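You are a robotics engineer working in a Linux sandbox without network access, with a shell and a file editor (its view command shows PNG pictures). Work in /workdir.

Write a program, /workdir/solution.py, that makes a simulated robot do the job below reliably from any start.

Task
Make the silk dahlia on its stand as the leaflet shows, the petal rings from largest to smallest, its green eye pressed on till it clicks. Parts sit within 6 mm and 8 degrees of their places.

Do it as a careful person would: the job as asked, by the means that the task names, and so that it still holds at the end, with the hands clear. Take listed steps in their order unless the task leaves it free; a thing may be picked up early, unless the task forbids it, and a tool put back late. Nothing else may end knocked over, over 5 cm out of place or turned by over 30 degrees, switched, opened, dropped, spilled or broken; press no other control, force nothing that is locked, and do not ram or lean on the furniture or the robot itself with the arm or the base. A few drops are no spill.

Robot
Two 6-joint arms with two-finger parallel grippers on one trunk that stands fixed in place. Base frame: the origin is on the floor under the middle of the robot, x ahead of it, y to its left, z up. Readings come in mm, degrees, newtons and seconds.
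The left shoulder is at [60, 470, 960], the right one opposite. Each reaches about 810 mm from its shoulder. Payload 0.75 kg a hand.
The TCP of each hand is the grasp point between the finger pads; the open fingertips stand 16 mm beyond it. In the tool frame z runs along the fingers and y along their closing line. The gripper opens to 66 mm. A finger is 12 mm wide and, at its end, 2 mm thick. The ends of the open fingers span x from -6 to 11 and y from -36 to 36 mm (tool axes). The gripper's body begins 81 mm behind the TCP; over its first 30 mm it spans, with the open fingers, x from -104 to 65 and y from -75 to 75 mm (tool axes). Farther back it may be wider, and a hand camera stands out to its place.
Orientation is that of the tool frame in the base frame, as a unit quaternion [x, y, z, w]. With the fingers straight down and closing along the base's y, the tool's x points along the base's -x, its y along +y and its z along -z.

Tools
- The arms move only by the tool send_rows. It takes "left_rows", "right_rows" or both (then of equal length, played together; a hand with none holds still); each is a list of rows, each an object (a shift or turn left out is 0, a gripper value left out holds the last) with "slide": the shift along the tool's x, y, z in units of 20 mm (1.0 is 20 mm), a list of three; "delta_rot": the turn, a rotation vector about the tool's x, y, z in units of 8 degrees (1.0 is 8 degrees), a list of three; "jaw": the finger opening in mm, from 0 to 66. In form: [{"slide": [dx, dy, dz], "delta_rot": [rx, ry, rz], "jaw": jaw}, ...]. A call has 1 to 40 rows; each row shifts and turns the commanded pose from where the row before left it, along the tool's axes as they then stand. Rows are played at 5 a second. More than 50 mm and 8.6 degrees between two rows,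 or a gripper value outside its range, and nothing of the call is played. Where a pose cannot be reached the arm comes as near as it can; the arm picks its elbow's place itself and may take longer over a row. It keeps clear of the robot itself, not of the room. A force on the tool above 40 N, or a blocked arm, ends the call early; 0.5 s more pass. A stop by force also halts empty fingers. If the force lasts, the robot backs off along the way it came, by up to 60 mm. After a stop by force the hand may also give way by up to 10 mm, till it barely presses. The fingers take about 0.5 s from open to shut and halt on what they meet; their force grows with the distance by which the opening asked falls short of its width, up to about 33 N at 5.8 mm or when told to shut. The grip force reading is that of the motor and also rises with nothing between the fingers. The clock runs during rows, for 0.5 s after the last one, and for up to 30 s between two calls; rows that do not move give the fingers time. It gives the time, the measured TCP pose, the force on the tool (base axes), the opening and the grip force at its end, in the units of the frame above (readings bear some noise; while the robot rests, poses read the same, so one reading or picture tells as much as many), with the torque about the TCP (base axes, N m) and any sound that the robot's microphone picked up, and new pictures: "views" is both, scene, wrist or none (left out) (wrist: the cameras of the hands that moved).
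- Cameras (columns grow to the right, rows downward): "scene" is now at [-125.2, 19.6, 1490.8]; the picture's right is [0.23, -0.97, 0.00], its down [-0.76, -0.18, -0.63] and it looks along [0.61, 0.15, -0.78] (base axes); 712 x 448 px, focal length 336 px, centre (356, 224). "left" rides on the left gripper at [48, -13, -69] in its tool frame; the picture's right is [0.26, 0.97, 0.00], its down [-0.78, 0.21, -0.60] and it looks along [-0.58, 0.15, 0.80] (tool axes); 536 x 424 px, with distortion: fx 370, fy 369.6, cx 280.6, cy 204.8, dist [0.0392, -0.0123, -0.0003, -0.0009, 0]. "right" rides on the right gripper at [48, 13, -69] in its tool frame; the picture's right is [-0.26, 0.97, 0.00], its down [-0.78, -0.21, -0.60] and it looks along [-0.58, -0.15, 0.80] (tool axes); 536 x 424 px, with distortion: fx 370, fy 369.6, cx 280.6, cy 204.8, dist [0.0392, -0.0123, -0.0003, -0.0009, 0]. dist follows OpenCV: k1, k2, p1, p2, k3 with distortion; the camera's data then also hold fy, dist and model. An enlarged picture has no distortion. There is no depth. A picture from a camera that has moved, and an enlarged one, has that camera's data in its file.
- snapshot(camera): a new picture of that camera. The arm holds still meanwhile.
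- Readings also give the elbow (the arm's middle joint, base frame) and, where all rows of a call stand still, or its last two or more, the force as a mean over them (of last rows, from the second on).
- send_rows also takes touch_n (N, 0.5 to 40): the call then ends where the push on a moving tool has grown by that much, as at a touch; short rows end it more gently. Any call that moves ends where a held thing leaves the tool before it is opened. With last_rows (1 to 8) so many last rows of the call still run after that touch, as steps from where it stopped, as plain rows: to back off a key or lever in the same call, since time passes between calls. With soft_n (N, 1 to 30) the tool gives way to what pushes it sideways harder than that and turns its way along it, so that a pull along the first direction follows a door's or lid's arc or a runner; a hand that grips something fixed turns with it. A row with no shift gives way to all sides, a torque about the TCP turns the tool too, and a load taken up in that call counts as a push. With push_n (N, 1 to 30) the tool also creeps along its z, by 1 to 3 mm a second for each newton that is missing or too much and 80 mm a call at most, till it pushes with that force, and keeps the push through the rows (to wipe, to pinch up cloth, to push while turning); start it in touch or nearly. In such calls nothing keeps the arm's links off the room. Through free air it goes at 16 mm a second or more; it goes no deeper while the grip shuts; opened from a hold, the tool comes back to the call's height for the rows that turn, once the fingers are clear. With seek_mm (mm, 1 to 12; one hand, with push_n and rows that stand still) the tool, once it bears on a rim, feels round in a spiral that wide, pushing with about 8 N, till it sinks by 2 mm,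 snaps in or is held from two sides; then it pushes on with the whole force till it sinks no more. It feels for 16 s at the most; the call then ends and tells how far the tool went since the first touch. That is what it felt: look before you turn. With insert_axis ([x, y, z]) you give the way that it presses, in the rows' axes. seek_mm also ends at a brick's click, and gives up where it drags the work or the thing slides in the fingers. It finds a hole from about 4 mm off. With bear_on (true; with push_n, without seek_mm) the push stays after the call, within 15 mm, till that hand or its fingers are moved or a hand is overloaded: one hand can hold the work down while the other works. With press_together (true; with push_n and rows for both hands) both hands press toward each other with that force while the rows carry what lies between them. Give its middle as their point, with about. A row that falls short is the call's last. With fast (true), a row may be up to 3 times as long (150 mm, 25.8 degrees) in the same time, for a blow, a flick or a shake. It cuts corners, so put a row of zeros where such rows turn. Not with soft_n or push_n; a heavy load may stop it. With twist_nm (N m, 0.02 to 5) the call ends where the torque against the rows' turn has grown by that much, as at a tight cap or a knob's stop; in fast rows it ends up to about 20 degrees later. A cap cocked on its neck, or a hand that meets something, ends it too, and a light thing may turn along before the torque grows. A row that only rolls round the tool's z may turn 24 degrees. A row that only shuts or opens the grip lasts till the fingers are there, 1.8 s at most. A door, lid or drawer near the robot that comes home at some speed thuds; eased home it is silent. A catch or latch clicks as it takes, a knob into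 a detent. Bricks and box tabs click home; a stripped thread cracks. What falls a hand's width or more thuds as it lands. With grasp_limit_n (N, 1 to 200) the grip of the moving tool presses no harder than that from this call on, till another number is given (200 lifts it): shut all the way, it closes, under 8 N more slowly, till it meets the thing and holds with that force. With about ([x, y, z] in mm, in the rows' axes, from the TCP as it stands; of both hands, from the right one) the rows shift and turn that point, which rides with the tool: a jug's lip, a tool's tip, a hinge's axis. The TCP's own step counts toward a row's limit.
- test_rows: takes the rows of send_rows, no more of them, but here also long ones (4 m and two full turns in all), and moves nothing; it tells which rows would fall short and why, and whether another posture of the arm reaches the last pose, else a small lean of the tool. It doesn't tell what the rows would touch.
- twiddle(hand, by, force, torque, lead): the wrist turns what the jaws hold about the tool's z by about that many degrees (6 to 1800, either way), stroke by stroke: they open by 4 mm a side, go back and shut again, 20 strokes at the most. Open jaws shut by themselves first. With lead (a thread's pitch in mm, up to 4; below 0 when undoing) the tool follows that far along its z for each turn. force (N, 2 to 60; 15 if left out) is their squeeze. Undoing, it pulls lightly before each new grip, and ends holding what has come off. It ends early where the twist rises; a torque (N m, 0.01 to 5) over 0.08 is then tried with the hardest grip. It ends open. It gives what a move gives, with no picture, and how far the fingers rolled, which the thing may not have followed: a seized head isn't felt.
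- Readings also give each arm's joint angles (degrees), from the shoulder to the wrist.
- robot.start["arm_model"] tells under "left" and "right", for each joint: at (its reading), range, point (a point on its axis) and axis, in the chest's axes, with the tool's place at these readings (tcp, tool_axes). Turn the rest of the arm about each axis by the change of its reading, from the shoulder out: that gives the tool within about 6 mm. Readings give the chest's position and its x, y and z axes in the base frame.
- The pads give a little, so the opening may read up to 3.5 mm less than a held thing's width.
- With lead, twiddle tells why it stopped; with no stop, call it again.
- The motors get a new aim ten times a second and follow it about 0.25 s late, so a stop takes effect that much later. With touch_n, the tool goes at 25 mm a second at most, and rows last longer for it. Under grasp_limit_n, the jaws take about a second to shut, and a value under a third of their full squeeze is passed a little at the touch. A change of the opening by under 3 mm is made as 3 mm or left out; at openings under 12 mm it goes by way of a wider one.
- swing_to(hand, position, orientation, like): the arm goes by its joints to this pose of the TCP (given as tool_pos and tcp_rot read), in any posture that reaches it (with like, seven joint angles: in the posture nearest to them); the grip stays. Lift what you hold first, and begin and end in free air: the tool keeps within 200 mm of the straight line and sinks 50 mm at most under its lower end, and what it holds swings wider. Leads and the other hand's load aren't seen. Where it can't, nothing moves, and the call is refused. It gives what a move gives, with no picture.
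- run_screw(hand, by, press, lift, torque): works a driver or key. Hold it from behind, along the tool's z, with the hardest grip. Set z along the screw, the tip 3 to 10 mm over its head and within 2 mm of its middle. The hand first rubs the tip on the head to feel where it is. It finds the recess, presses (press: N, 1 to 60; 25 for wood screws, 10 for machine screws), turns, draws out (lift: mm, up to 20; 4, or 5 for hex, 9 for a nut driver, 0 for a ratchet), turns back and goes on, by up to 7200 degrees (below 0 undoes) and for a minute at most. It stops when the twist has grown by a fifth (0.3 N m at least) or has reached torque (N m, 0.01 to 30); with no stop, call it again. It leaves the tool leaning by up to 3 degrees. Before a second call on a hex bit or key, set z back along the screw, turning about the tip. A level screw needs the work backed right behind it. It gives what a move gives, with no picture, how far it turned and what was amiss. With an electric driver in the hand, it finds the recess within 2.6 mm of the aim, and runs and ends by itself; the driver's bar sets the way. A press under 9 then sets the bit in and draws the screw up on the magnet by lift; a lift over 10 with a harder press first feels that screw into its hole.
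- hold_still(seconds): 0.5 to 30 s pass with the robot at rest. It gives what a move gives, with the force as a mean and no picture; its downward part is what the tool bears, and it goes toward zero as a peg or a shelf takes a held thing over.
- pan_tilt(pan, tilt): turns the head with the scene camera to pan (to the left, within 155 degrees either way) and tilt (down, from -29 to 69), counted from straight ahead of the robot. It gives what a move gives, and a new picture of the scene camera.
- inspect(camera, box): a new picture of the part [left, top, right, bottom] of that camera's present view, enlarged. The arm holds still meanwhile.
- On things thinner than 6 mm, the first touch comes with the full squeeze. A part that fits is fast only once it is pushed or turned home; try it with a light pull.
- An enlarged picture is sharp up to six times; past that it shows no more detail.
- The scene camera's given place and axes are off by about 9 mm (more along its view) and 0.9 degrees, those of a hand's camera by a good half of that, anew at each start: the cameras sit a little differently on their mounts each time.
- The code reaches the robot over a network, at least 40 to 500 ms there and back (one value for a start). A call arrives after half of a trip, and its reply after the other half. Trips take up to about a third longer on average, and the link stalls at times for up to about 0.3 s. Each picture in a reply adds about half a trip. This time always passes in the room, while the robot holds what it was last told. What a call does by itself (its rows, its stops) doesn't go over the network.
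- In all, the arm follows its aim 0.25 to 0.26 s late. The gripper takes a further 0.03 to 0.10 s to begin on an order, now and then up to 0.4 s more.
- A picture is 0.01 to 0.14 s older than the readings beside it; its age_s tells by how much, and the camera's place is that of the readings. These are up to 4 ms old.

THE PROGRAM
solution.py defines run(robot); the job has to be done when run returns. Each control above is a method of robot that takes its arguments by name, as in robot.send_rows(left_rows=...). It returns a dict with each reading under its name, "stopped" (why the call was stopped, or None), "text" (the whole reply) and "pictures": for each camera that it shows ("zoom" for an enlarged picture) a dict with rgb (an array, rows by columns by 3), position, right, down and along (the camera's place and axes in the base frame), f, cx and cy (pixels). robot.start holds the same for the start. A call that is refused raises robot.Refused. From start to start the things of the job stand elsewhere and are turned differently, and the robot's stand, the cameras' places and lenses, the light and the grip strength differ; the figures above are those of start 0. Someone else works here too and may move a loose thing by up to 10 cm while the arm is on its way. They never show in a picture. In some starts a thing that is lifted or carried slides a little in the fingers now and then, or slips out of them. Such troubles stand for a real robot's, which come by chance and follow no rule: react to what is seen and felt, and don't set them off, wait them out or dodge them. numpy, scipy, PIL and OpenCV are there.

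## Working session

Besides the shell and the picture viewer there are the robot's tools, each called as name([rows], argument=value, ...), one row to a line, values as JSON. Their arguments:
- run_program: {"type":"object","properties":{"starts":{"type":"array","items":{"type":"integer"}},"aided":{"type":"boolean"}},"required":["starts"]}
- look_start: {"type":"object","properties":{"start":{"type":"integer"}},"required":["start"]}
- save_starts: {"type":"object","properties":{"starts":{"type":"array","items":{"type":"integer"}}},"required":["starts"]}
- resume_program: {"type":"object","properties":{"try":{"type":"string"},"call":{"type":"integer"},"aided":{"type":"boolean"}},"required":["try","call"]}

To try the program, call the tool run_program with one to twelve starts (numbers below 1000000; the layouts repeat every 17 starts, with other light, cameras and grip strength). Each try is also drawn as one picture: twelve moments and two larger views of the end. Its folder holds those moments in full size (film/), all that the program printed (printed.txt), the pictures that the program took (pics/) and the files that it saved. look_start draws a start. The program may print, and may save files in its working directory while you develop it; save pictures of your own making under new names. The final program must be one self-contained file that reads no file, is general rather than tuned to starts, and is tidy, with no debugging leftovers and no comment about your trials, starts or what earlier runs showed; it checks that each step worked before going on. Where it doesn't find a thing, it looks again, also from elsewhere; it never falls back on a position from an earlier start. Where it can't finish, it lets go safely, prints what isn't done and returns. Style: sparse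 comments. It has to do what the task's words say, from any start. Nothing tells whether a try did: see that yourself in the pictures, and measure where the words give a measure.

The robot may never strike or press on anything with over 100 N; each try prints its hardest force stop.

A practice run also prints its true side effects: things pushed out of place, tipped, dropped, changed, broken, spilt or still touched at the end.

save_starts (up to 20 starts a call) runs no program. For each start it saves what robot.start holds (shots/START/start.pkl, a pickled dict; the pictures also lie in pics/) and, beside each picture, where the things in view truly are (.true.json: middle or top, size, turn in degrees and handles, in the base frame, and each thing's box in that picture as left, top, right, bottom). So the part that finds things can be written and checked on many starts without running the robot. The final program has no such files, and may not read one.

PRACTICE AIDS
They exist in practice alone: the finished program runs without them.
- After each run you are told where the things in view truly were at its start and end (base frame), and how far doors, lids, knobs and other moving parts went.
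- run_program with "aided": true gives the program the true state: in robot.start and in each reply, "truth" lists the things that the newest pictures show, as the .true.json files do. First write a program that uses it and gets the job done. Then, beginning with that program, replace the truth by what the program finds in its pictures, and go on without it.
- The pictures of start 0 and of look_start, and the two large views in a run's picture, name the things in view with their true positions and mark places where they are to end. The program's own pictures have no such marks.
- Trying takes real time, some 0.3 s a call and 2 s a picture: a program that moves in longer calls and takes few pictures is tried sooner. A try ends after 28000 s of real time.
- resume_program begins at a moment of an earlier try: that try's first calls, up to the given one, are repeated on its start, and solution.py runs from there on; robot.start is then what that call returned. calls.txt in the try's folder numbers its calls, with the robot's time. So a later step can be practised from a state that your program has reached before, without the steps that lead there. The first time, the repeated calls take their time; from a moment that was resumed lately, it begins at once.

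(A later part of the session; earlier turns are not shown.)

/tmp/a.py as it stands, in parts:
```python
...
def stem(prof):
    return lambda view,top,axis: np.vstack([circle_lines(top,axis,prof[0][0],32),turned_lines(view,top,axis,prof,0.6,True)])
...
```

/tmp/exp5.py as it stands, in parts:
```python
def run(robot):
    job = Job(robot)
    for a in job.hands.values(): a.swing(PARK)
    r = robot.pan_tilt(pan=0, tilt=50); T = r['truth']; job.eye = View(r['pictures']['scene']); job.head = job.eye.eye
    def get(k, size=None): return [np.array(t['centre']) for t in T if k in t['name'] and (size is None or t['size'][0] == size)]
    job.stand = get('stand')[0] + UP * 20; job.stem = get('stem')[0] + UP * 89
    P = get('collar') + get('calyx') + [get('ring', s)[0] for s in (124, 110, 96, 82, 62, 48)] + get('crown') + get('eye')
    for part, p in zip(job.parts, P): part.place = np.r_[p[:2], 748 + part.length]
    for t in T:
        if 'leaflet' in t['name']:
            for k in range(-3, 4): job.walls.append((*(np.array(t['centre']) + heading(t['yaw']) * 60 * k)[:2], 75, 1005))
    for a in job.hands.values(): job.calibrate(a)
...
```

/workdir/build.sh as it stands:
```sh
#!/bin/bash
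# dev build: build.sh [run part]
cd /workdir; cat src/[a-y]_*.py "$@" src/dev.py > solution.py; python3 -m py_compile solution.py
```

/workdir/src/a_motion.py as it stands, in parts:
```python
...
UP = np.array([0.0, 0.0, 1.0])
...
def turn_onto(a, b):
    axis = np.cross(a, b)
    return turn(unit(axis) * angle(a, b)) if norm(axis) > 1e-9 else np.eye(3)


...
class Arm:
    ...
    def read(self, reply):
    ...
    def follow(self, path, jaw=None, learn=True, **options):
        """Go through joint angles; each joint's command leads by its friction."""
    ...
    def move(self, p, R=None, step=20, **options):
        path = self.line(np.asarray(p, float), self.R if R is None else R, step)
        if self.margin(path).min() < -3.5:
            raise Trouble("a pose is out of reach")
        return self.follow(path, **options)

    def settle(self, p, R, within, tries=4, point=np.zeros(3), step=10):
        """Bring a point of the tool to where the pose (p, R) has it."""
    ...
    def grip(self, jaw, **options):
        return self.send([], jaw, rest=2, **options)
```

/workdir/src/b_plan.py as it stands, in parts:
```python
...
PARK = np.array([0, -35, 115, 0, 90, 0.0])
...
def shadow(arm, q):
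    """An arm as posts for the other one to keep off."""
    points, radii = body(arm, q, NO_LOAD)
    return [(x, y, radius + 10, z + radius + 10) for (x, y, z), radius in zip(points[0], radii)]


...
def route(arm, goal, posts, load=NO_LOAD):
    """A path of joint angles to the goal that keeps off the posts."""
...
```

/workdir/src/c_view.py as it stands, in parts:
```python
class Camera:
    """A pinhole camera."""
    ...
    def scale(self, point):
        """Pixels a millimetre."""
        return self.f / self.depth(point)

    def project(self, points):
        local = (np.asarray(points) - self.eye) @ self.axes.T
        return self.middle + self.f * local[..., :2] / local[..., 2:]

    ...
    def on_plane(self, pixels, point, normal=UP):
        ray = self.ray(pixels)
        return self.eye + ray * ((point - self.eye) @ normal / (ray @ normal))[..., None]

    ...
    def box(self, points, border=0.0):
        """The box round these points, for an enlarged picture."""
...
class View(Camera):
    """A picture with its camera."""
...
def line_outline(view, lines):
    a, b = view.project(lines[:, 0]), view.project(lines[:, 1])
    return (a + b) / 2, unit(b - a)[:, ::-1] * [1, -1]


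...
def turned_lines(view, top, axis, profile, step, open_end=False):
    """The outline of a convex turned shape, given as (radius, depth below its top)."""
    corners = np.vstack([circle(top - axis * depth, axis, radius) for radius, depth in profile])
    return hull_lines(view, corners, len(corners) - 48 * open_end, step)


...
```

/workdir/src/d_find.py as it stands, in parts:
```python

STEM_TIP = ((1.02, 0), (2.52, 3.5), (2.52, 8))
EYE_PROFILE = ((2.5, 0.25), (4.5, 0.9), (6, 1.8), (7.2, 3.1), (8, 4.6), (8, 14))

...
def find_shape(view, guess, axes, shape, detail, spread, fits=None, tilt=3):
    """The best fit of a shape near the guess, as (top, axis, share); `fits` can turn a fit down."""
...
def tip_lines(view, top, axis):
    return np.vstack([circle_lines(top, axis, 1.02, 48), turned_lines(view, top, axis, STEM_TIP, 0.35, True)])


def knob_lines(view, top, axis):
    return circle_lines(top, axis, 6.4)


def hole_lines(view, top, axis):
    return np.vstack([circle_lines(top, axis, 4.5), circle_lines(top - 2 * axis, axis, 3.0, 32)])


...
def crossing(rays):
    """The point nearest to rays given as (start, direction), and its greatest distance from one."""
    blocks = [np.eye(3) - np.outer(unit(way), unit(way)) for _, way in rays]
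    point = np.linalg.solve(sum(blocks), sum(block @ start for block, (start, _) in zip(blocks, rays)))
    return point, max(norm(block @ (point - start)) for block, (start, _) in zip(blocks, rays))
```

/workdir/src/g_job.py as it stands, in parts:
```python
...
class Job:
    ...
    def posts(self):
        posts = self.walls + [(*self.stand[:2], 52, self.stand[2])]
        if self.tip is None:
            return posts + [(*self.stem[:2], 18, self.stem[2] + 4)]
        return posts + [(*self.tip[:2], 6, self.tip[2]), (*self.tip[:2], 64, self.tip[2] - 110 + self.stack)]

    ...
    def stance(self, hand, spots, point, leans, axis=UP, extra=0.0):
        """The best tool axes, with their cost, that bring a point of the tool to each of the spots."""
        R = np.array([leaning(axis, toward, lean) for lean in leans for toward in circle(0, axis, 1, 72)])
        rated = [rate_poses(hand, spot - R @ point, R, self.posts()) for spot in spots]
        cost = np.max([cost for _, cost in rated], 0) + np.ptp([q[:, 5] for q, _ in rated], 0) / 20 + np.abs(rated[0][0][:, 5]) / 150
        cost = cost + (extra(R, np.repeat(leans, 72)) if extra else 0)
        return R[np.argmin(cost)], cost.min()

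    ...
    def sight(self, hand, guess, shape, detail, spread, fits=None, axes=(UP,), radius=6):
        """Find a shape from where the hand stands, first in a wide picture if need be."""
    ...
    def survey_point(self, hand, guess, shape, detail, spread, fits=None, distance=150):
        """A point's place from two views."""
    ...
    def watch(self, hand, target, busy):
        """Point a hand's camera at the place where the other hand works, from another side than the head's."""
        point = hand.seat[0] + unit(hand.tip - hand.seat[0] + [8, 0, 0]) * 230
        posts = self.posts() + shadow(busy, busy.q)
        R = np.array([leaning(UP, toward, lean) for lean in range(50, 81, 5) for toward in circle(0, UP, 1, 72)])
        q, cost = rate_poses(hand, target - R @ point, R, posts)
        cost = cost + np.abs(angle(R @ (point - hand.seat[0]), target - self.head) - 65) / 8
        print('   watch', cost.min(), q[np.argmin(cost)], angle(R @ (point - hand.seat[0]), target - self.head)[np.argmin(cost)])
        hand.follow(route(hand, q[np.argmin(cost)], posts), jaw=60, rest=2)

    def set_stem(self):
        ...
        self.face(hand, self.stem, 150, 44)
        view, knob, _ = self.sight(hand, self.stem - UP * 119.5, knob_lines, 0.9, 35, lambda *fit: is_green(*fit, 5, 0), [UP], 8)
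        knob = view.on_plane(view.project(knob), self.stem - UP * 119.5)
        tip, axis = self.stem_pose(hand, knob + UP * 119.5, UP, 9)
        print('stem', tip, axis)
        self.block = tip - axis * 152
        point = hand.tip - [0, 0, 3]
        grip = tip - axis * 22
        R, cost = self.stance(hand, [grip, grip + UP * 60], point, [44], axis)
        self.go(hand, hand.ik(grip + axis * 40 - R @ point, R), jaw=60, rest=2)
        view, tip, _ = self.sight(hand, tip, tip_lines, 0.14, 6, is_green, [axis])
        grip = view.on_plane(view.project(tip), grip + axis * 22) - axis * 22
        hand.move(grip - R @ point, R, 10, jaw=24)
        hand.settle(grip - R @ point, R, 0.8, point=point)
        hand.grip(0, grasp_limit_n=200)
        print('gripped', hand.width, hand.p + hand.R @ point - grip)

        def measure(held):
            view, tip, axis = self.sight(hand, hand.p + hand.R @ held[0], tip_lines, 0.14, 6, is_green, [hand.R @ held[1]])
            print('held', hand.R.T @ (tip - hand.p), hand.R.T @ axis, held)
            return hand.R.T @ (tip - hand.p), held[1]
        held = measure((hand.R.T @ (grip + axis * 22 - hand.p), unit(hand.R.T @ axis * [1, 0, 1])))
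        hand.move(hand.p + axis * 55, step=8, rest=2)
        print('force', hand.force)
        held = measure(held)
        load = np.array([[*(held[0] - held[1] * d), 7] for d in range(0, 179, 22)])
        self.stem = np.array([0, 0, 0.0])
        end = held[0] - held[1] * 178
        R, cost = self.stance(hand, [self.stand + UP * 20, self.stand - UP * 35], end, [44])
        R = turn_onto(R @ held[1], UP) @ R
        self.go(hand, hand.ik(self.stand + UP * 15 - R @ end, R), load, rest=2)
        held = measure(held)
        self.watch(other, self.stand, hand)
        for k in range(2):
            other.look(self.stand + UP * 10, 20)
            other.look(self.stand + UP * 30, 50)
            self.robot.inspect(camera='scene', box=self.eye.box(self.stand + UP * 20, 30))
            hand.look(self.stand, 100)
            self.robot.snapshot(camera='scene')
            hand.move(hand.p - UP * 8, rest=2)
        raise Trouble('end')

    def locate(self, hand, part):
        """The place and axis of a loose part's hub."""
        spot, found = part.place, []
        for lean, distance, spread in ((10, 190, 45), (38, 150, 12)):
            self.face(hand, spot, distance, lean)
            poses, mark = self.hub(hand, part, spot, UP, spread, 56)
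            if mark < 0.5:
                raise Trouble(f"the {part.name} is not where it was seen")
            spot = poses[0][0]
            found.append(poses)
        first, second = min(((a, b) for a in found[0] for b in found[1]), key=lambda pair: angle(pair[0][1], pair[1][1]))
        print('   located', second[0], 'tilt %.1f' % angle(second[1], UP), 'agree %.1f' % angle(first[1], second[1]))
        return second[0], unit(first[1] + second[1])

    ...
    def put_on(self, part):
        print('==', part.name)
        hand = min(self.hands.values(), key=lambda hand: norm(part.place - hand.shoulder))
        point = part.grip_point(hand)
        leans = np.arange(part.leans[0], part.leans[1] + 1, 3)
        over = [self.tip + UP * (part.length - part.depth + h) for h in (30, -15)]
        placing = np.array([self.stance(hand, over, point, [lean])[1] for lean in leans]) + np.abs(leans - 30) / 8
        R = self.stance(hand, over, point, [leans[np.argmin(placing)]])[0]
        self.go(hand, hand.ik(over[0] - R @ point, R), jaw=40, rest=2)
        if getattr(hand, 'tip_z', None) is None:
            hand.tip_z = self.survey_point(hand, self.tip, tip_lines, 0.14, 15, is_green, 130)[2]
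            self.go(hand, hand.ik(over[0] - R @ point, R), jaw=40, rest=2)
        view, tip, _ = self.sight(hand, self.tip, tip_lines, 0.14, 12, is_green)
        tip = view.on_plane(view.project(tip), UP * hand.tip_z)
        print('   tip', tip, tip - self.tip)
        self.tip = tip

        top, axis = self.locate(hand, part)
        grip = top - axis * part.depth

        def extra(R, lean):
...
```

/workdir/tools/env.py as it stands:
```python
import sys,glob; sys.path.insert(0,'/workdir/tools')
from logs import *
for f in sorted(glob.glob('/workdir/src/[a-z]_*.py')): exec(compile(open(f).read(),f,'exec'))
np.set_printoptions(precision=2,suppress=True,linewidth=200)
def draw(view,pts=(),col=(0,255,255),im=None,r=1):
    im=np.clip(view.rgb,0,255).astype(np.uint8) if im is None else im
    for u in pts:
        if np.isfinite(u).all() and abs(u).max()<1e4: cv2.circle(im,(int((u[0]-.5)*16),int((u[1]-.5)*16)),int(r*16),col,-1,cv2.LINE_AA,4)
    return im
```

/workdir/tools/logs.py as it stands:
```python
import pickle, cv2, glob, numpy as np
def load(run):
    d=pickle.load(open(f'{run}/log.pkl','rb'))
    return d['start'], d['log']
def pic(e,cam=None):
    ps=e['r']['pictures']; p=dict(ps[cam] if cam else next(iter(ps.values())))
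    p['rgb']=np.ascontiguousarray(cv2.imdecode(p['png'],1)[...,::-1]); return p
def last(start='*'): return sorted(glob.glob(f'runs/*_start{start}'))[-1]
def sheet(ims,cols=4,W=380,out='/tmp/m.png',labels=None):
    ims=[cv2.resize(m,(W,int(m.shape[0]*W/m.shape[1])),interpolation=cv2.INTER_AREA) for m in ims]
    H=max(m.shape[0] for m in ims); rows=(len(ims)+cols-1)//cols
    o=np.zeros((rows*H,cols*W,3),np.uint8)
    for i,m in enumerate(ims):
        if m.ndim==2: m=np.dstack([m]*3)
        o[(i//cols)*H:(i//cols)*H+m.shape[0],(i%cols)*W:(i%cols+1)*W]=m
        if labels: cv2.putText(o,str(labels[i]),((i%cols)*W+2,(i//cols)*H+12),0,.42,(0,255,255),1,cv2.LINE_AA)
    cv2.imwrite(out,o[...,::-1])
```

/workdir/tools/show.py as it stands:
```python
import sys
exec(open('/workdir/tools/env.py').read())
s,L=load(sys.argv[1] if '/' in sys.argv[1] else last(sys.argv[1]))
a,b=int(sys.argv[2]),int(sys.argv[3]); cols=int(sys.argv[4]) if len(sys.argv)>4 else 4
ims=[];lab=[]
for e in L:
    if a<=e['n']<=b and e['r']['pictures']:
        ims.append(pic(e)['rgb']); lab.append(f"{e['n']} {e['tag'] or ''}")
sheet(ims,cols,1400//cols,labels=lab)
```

View /tmp/m.png

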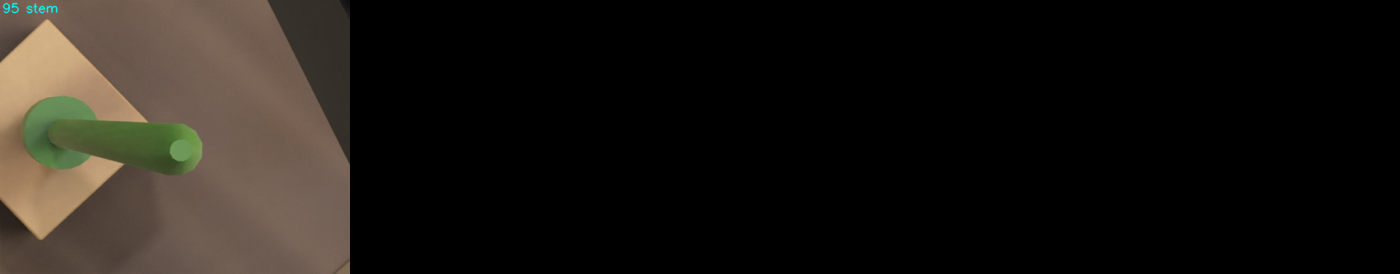

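```bash
cd /workdir && python3 - <<'E'
p='src/g_job.py'; s=open(p).read()
s=s.replace('''        R, cost = self.stance(hand, [grip, grip + UP * 60], point, [44], axis)
''','''        self.stem = tip - UP * 30
        R, cost = self.stance(hand, [grip, grip + UP * 60], point, [44], axis)
        print('cost', cost)
''').replace("(*self.stem[:2], 18, self.stem[2] + 4)]","(*self.stem[:2], 5, self.stem[2]), (*self.stem[:2], 24, 810)]").replace("self.stem = tip - UP * 30","self.stem = tip - UP * 50")
s=s.replace("[self.stand + UP * 20, self.stand - UP * 35], end, [44])","[self.stand + UP * 20, self.stand - UP * 35], end, [44])\n        print('cost', cost)")
open(p,'w').write(s)
p='src/d_find.py'; s=open(p).read()
s=s.replace("((1.02, 0), (2.52, 3.5), (2.52, 8))","((1, 0), (2.46, 3.5), (2.46, 8))").replace("axis, 1.02, 48)","axis, 1, 48)")
open(p,'w').write(s)
E
./build.sh /tmp/exp5.py
```

```text
(no output)
```

run_program(starts=[9], aided=true)

```text
start 9: the program ran to its end; ended at 186 s after 119 calls; force stops 0; side effects: dahlia stem is still touched; picture: runs/022_start9/film.png
truly, at the start (base frame, mm): flower stand middle [457.0, -10.0, 760.0], turned 129.0 degrees; dahlia stem middle [558.0, -321.0, 837.0], turned -91.0 degrees; dahlia leaf collar middle [521.0, -202.0, 757.0], turned -91.0 degrees; dahlia leaf collar middle [588.0, -203.0, 757.0], turned -91.0 degrees; dahlia calyx middle [453.0, -161.0, 754.0], turned -91.0 degrees; petal ring middle [547.0, 394.0, 754.0], turned -87.0 degrees; petal ring middle [397.0, 243.0, 758.0], turned -65.0 degrees; petal ring middle [367.0, 434.0, 760.0], turned -52.0 degrees; petal ring middle [580.0, 260.0, 761.0], turned 171.0 degrees; petal ring middle [336.0, -147.0, 762.0],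 turned 101.0 degrees; petal ring middle [608.0, -351.0, 760.0], turned -51.0 degrees; stamen crown middle [394.0, -346.0, 755.0], turned -153.0 degrees; flower eye middle [361.0, -231.0, 755.0], turned 22.0 degrees; dahlia trimmings board middle [472.0, -241.0, 757.0], turned -91.0 degrees; dahlia parts board middle [468.0, 334.0, 747.0], turned -87.0 degrees
truly, at the end (base frame, mm): flower stand middle [457.0, -10.0, 760.0], turned 129.0 degrees; dahlia stem middle [456.0, -10.0, 867.0], turned -81.0 degrees; dahlia leaf collar middle [521.0, -202.0, 757.0], turned -91.0 degrees; dahlia leaf collar middle [588.0, -203.0, 757.0], turned -91.0 degrees; dahlia calyx middle [453.0, -161.0, 754.0], turned -91.0 degrees; petal ring middle [547.0, 394.0, 754.0], turned -87.0 degrees; petal ring middle [397.0, 243.0, 758.0], turned -65.0 degrees; petal ring middle [367.0, 434.0, 760.0], turned -52.0 degrees; petal ring middle [580.0, 260.0, 761.0], turned 171.0 degrees; petal ring middle [336.0, -147.0, 762.0], turned 101.0 degrees; petal ring middle [608.0, -351.0, 760.0], turned -51.0 degrees; stamen crown middle [394.0, -346.0, 755.0], turned -153.0 degrees; flower eye middle [361.0, -231.0, 755.0], turned 22.0 degrees; dahlia leaflet middle [780.0, 40.0, 873.0], turned -80.0 degrees; dahlia trimmings board middle [472.0, -241.0, 757.0], turned -91.0 degrees; dahlia parts board middle [468.0, 334.0, 747.0], turned -87.0 degrees
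 -1.05   1.2    0.85  -2.39  -6.2   -0.23   0.36  -0.08  -0.08 546.7  382.66 753.69] rms 0.58
fit 10 [ -0.     0.37   0.14  -3.54  -1.02   1.14   0.75  -2.34  -6.71  -0.26   0.3   -0.08   0.06 546.63 382.62 753.84] rms 0.59
tip left [ 3.48  0.85 17.39] 0.7368421052631579
fit 9 [  -0.      0.41    0.26   -1.32    0.73   -2.95   -1.88    1.      1.66    0.05    0.57    0.11    0.27  450.17 -164.12  756.93] rms 0.36
fit 10 [   0.      0.63    0.22   -1.32    0.74   -3.04   -1.97    1.27    0.79   -0.03    0.44    0.12    0.35  449.73 -164.46  755.97] rms 0.37
tip right [ 3.27  0.11 16.21] 0.568
   sight hole_lines [448.33 -19.76 775.7 ] tilt 1.0 share 0.76 depth 150
   sight hole_lines [448.22 -19.54 775.18] tilt 1.8 share 0.69 depth 146
   crossing [448.43 -19.56 776.19] miss 0.04 angle 23 [ 0.21 -0.03  1.01]
   sight hole_lines [454.85 -13.89 773.98] tilt 0.8 share 0.74 depth 151
   sight hole_lines [454.67 -14.18 772.5 ] tilt 4.6 share 0.70 depth 149
   crossing [454.94 -14.02 774.35] miss 0.03 angle 24 [0.26 0.16 1.85]
waists [ 0.79 -0.03] [array([448.43, -19.56, 776.19]), array([454.94, -14.02, 774.35])]
   sight knob_lines [ 552.76 -326.49  801.07] tilt 2.7 share 0.81 depth 268
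   sight tip_lines [ 557.5  -324.02  920.22] tilt 3.1 share 0.84 depth 151
   sight knob_lines [ 552.82 -326.53  801.06] tilt 2.5 share 0.83 depth 268
stem [ 557.5  -324.02  920.22] [0.04 0.02 1.  ]
cost 1.1100016980942184
   sight tip_lines [ 557.1  -323.49  918.48] tilt 3.7 share 1.00 depth 113
gripped 3.8 [-0.4  -1.52 -1.01]
   sight tip_lines [ 556.73 -324.02  918.87] tilt 4.0 share 0.94 depth 71
held [19.43  0.39 -1.9 ] [ 0.66  0.03 -0.75] (array([20.09,  1.16, -2.59]), array([ 0.69,  0.  , -0.72]))
force [-0.5  0.5 -2.2]
   sight tip_lines [ 559.37 -323.84  975.15] tilt 3.7 share 0.96 depth 71
held [19.43  0.45 -1.96] [ 0.66  0.03 -0.75] (array([19.43,  0.39, -1.9 ]), array([ 0.69,  0.  , -0.72]))
cost 1.3478980768949946
   sight tip_lines [454.1  -14.4  968.37] tilt 2.5 share 0.95 depth 71
held [19.32  0.36 -1.72] [ 0.66  0.03 -0.75] (array([19.43,  0.45, -1.96]), array([ 0.69,  0.  , -0.72]))
   watch 0.8375893643753145 [-26.71  53.54  54.89 -57.72  74.21 -78.29] 63.74691655990758
Traceback (most recent call last):
  File "solution.py", line 1062, in run
    _run(SPY)
    ~~~~^^^^^
  File "solution.py", line 1020, in run
    job.set_stem()
    ~~~~~~~~~~~~^^
  File "solution.py", line 894, in set_stem
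    raise Trouble('end')
<run_path>.Trouble: end

END calls 119 cpu 12
```

```bash
cd /workdir && python3 tools/show.py 9 96 130 4
```

```text
(no output)
```

View /tmp/m.png

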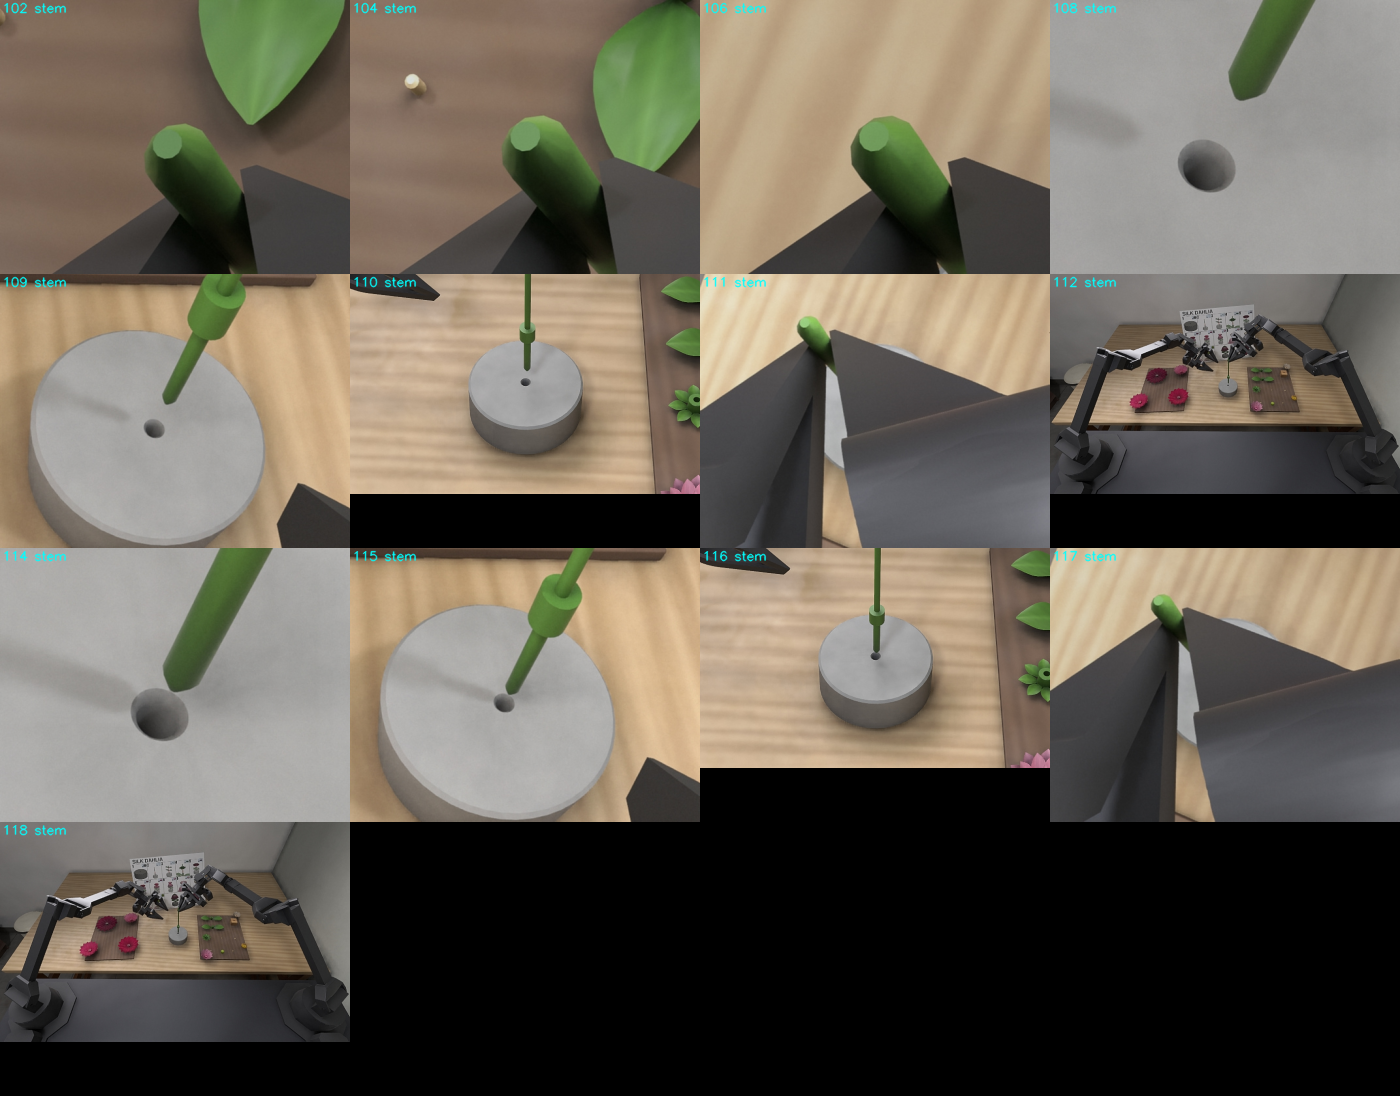

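```bash
cd /workdir && cat > /tmp/t2.py <<'E'
exec(open('/workdir/tools/env.py').read())
s,L=load('runs/022_start9')
for e in L[-8:]:
    print(e['n'],e['call'],[ (t['centre'],t['size']) for t in e['r'].get('truth',[]) if 'stem' in t['name']], e['r'].get('right_tool_pos'))
ims=[]
def foot_lines(view,top,axis): return turned_lines(view,top,-axis,((1.3,0),(2.46,3),(2.46,20)),0.35,True)
for n in (108,114,110,116):
    v=View(pic(L[n-1]))
    g=np.array([457,-10,780.])
    h=find_shape(v,g,[UP],hole_lines,0.6,25)
    f=find_shape(v,h[0]+UP*10,[UP],foot_lines,0.3,15)
    print(h,f,f[0]-h[0])
    im=draw(v,line_outline(v,hole_lines(v,*h[:2]))[0],r=.4); draw(v,line_outline(v,foot_lines(v,*f[:2]))[0],im=im,r=.4)
    c=v.project(h[0]+UP*8).astype(int); w=int(v.scale(g)*16)
    ims.append(cv2.resize(im[max(c[1]-w,0):c[1]+w,c[0]-w:c[0]+w],(600,600),interpolation=cv2.INTER_CUBIC))
sheet(ims,2,600)
E
python3 /tmp/t2.py
```

```text
112 snapshot [([455.0, -11.0, 886.0], [13.0, 13.0, 178.0])] None
113 send_rows [([455.0, -11.0, 875.0], [13.0, 13.0, 178.0])] [461.1, -21.4, 955.1]
114 inspect [([455.0, -11.0, 875.0], [13.0, 13.0, 178.0])] None
115 inspect [([455.0, -11.0, 875.0], [13.0, 13.0, 178.0])] None
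116 inspect [([455.0, -11.0, 875.0], [13.0, 13.0, 178.0])] None
117 inspect [([455.0, -11.0, 875.0], [13.0, 13.0, 178.0])] None
118 snapshot [([455.0, -11.0, 875.0], [13.0, 13.0, 178.0])] None
119 send_rows [([456.0, -10.0, 867.0], [13.0, 13.0, 178.0])] [461.9, -20.7, 947.0]
(array([440.68,  -9.17, 763.27]), array([-0.01, -0.07,  1.  ]), np.float64(0.75)) (array([427.34, -17.66, 765.51]), array([ 0.02, -0.01,  1.  ]), np.float64(0.5625)) [-13.34  -8.49   2.24]
(array([440.91,  -8.99, 763.66]), array([-0.02, -0.07,  1.  ]), np.float64(0.7125)) (array([451.47,   3.31, 797.97]), array([0.05, 0.02, 1.  ]), np.float64(1.0)) [10.56 12.3  34.3 ]
(array([485.  , -15.57, 760.81]), array([-0.  ,  0.02,  1.  ]), np.float64(0.8125)) (array([398.84, -14.27, 879.51]), array([-0.05,  0.01,  1.  ]), np.float64(1.0)) [-86.16   1.3  118.7 ]
(array([484.49, -15.57, 761.43]), array([-0.01,  0.03,  1.  ]), np.float64(0.775)) (array([428.04, -14.72, 835.39]), array([-0.08,  0.01,  1.  ]), np.float64(1.0)) [-56.44   0.85  73.96]
```

View /tmp/m.png

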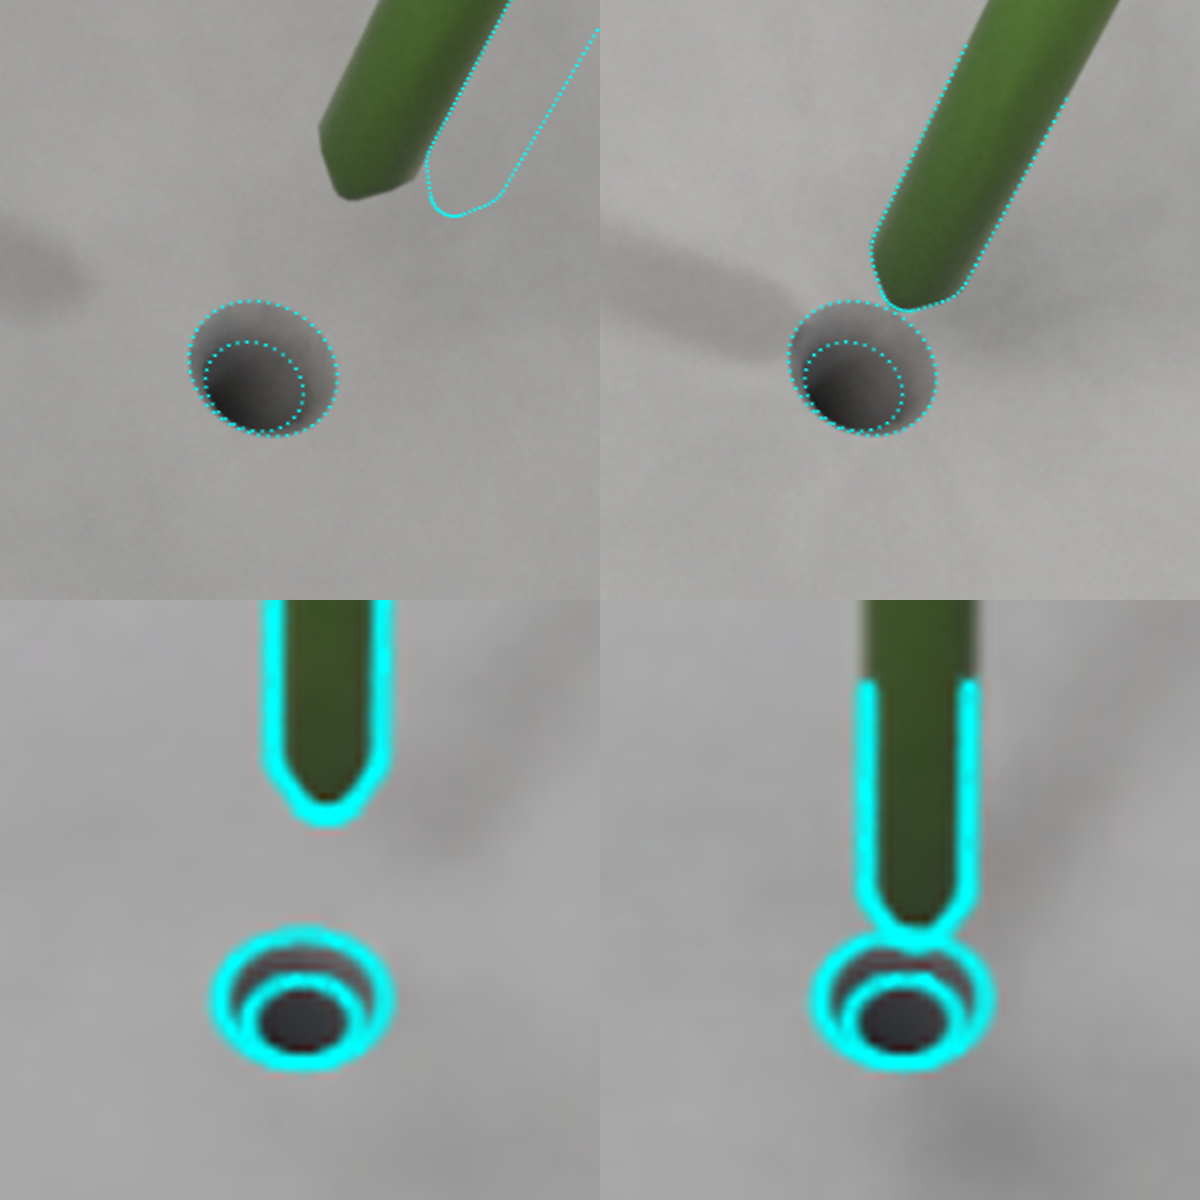

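```bash
cd /workdir && python3 - <<'E'
p='src/d_find.py'; s=open(p).read()
s=s.replace('''def knob_lines''','''def foot_lines(view, foot, axis):
    return turned_lines(view, foot, -axis, STEM_FOOT, 0.35, True)


def knob_lines''').replace("EYE_PROFILE =","STEM_FOOT = ((1.2, 0), (2.75, 3.2), (2.75, 14))\nEYE_PROFILE =",1)
open(p,'w').write(s)
p='src/e_hand.py'; s=open(p).read()
s+='''

class Head:
    """The scene camera."""

    def __init__(self, robot):
        self.robot = robot
        self.whole = View(robot.pan_tilt(pan=0, tilt=50)["pictures"]["scene"])
        self.fix = np.eye(3)

    def camera(self):
        return Camera(self.whole.eye, self.whole.axes @ self.fix.T, self.whole.f, self.whole.middle, self.whole.size)

    def look(self, points, border=0.0):
        view = View(self.robot.inspect(camera="scene", box=self.camera().box(points, border))["pictures"]["zoom"])
        view.axes = view.axes @ self.fix.T
        return view

    def correct(self, seen, true):
        self.fix = turn_onto(seen - self.whole.eye, true - self.whole.eye) @ self.fix
'''
open(p,'w').write(s)
p='src/g_job.py'; s=open(p).read()
s=s.replace("target - self.head)","target - self.head.whole.eye)")
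a=s.index('        for k in range(2):\n            other.look'); b=s.index('    def locate(self, hand, part)')
s=s[:a]+'''        self.head.correct(self.sight(self.head, self.stand, hole_lines, 0.6, 40)[1], self.stand)
        for height in (9, 3):
            rays = []
            for camera in (other, self.head):
                hole = self.sight(camera, self.stand, hole_lines, 0.6, 8)[1]
                view = camera.look(self.stand + UP * 12, 16)
                shift = self.stand - view.on_plane(view.project(hole), self.stand)
                foot, _, share = find_shape(view, hand.p + hand.R @ end - shift, [UP], foot_lines, 0.3, 14)
                print('   foot', share, foot + shift - hand.p - hand.R @ end)
                rays.append((view.eye + shift, foot - view.eye))
            foot, miss = crossing(rays)
            print('  foot', foot - self.stand, miss, foot - hand.p - hand.R @ end)
            end = hand.R.T @ (foot - hand.p)
            R = turn_onto(hand.R @ (held[0] - end), UP) @ hand.R
            hand.settle(self.stand + UP * height - R @ end, R, 0.7, point=end)
        for d in (4, 12, 20, 28, 33, 37, 41):
            stop = hand.move(self.stand - UP * d - R @ end, R, 4, rest=2)
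            print('  down', d, hand.p + hand.R @ end - self.stand, hand.force, stop, [hand.reply[k] for k in hand.reply if 'sound' in k], [t['centre'] for t in hand.reply['truth'] if 'stem' in t['name']])
            other.look(self.stand + UP * 15, 20)
            if hand.force[2] > 12: break
        measure(held)
        hand.grip(60)
        hand.move(hand.p + UP * 45)
        other.look(self.stand + UP * 15, 20)
        other.follow(route(other, PARK, self.posts() + shadow(hand, hand.q)))
        self.tip = self.stand + UP * 144
        self.tip = self.survey_point(hand, self.tip, tip_lines, 0.14, 9, is_green, 130)
        print('tip', self.tip, self.tip - self.stand, [t['centre'] for t in hand.reply['truth'] if 'stem' in t['name']])

'''+s[b:]
s=s.replace("tip_lines, 0.14, 15, is_green, 130","tip_lines, 0.14, 9, is_green, 130").replace("self.tip, tip_lines, 0.14, 12, is_green","self.tip, tip_lines, 0.14, 9, is_green").replace("jaw=40, rest=2","jaw=60, rest=2")
open(p,'w').write(s)
s=open('/tmp/exp5.py').read()
s=s.replace("r = robot.pan_tilt(pan=0, tilt=50); T = r['truth']; job.eye = View(r['pictures']['scene']); job.head = job.eye.eye","job.head = Head(robot); T = robot.log[-1]['r']['truth']")
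open('/tmp/exp5.py','w').write(s)
E
sed -i "/if len(target) > 8: print/d" src/e_hand.py; ./build.sh /tmp/exp5.py
```

```text
(no output)
```

run_program(starts=[9], aided=true)

```text
start 9: the program ran to its end; ended at 281 s after 187 calls; force stops 0; side effects: dahlia leaves0 is still touched; dahlia leaves0 does not stay where it was left; picture: runs/023_start9/film.png
truly, at the start (base frame, mm): flower stand middle [457.0, -10.0, 760.0], turned 129.0 degrees; dahlia stem middle [558.0, -321.0, 837.0], turned -91.0 degrees; dahlia leaf collar middle [521.0, -202.0, 757.0], turned -91.0 degrees; dahlia leaf collar middle [588.0, -203.0, 757.0], turned -91.0 degrees; dahlia calyx middle [453.0, -161.0, 754.0], turned -91.0 degrees; petal ring middle [547.0, 394.0, 754.0], turned -87.0 degrees; petal ring middle [397.0, 243.0, 758.0], turned -65.0 degrees; petal ring middle [367.0, 434.0, 760.0], turned -52.0 degrees; petal ring middle [580.0, 260.0, 761.0], turned 171.0 degrees; petal ring middle [336.0, -147.0, 762.0], turned 101.0 degrees; petal ring middle [608.0, -351.0, 760.0], turned -51.0 degrees; stamen crown middle [394.0, -346.0, 755.0], turned -153.0 degrees; flower eye middle [361.0, -231.0, 755.0], turned 22.0 degrees; dahlia trimmings board middle [472.0, -241.0, 757.0], turned -91.0 degrees; dahlia parts board middle [468.0, 334.0, 747.0], turned -87.0 degrees
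truly, at the end (base frame, mm): flower stand middle [457.0, -10.0, 760.0], turned 129.0 degrees; dahlia stem middle [458.0, -11.0, 835.0], turned 139.0 degrees; dahlia leaf collar middle [458.0, -11.0, 885.0], turned -98.0 degrees; dahlia leaf collar middle [588.0, -203.0, 757.0], turned -91.0 degrees; dahlia calyx middle [453.0, -161.0, 754.0], turned -91.0 degrees; petal ring middle [547.0, 394.0, 754.0], turned -87.0 degrees; petal ring middle [397.0, 243.0, 758.0], turned -65.0 degrees; petal ring middle [367.0, 434.0, 760.0], turned -52.0 degrees; petal ring middle [580.0, 260.0, 761.0], turned 171.0 degrees; petal ring middle [336.0, -147.0, 762.0], turned 101.0 degrees; petal ring middle [608.0, -350.0, 760.0], turned -51.0 degrees; stamen crown middle [394.0, -346.0, 755.0], turned -153.0 degrees; flower eye middle [361.0, -231.0, 755.0], turned 22.0 degrees; dahlia trimmings board middle [472.0, -241.0, 757.0], turned -91.0 degrees; dahlia leaflet middle [780.0, 40.0, 873.0], turned -80.0 degrees; dahlia parts board middle [468.0, 334.0, 747.0], turned -87.0 degrees
4 -5.07] [4.2 9.4 0. ] None [] [[458.0, -11.0, 863.0]]
  down 12 [  0.25  -0.23 -12.05] [0.6 2.1 2.6] None [] [[457.0, -10.0, 856.0]]
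  down 20 [  0.3    0.43 -20.37] [0.  1.8 1.5] None [] [[457.0, -10.0, 847.0]]
  down 28 [ -0.19   0.48 -27.09] [0.5 1.3 1.5] None [] [[457.0, -10.0, 841.0]]
  down 33 [ -0.07   0.78 -31.78] [0.7 1.3 2.5] None [] [[457.0, -10.0, 836.0]]
  down 37 [  4.26   0.41 -33.49] [1.6 6.1 9.1] None [] [[458.0, -10.0, 835.0]]
  down 41 [  3.85  -0.5  -33.45] [-2.4 -6.2  7.6] None [] [[458.0, -10.0, 835.0]]
   sight tip_lines [457.55 -14.84 921.7 ] tilt 2.1 share 0.87 depth 76
held [16.02 -0.22  1.07] [ 0.68  0.02 -0.73] (array([15.5 , -0.29,  1.44]), array([ 0.69,  0.  , -0.72]))
   sight tip_lines [457.02 -15.69 921.7 ] tilt 2.1 share 0.91 depth 126
   sight tip_lines [457.22 -15.47 921.36] tilt 1.5 share 1.00 depth 125
   crossing [457.19 -15.58 921.41] miss 0.11 angle 26 [-0.03 -0.11  0.05]
tip [457.19 -15.58 921.41] [  1.05  -1.49 143.32] [[457.0, -11.0, 835.0]]
== first leaf collar
   sight tip_lines [457.34 -15.41 921.15] tilt 2.3 share 0.91 depth 125
   sight tip_lines [457.31 -15.49 921.91] tilt 1.5 share 1.00 depth 125
   crossing [457.29 -15.41 921.27] miss 0.01 angle 27 [-0.02  0.08 -0.64]
   sight tip_lines [457.32 -15.54 922.12] tilt 0.9 share 1.00 depth 141
   tip [457.36 -15.47 921.27] [ 0.17  0.12 -0.14]
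   located [ 516.97 -206.18  764.46] tilt 0.5 agree 0.3
   last look [ 0.55 -0.31 -0.33] 1.0
   at [-0.13 -0.83 -0.6 ] [-5.5 -1.3  1.1]
   in hand [ 6.43 -0.12 10.82] lean 30.4 side 1.4 mark 0.90 11.9
   in hand [ 6.54 -0.1  10.68] lean 29.7 side 2.1 mark 0.71 11.7
   hover [-0.01 -0.05  3.22] [ 7.7  5.9 -0.4]
   down 4 [-0.38 -0.18 -6.15] [1.8 1.8 0.9] None
   in hand [ 6.46 -0.14 10.84] lean 29.5 side 0.3 mark 0.73 11.7
   down 21 [ -0.81  -0.35 -20.49] [0.5 1.5 1.8] None
   in hand [ 6.64 -0.08 10.51] lean 30.8 side -1.0 mark 0.75 11.7
   down 45 [ -0.03  -0.11 -45.55] [1.3 0.1 1.8] None
   in hand [11.66  1.43 -6.63] lean -21.1 side -9.6 mark 0.17 11.7
Traceback (most recent call last):
  File "solution.py", line 1106, in run
    _run(SPY)
    ~~~~^^^^^
  File "solution.py", line 1067, in run
    hand = job.put_on(part)
  File "solution.py", line 1039, in put_on
    self.in_hand(hand, part, held)
    ~~~~~~~~~~~~^^^^^^^^^^^^^^^^^^
  File "solution.py", line 970, in in_hand
    raise Trouble(f"the {part.name} is not in the fingers")
<run_path>.Trouble: the first leaf collar is not in the fingers

END calls 187 cpu 14
```

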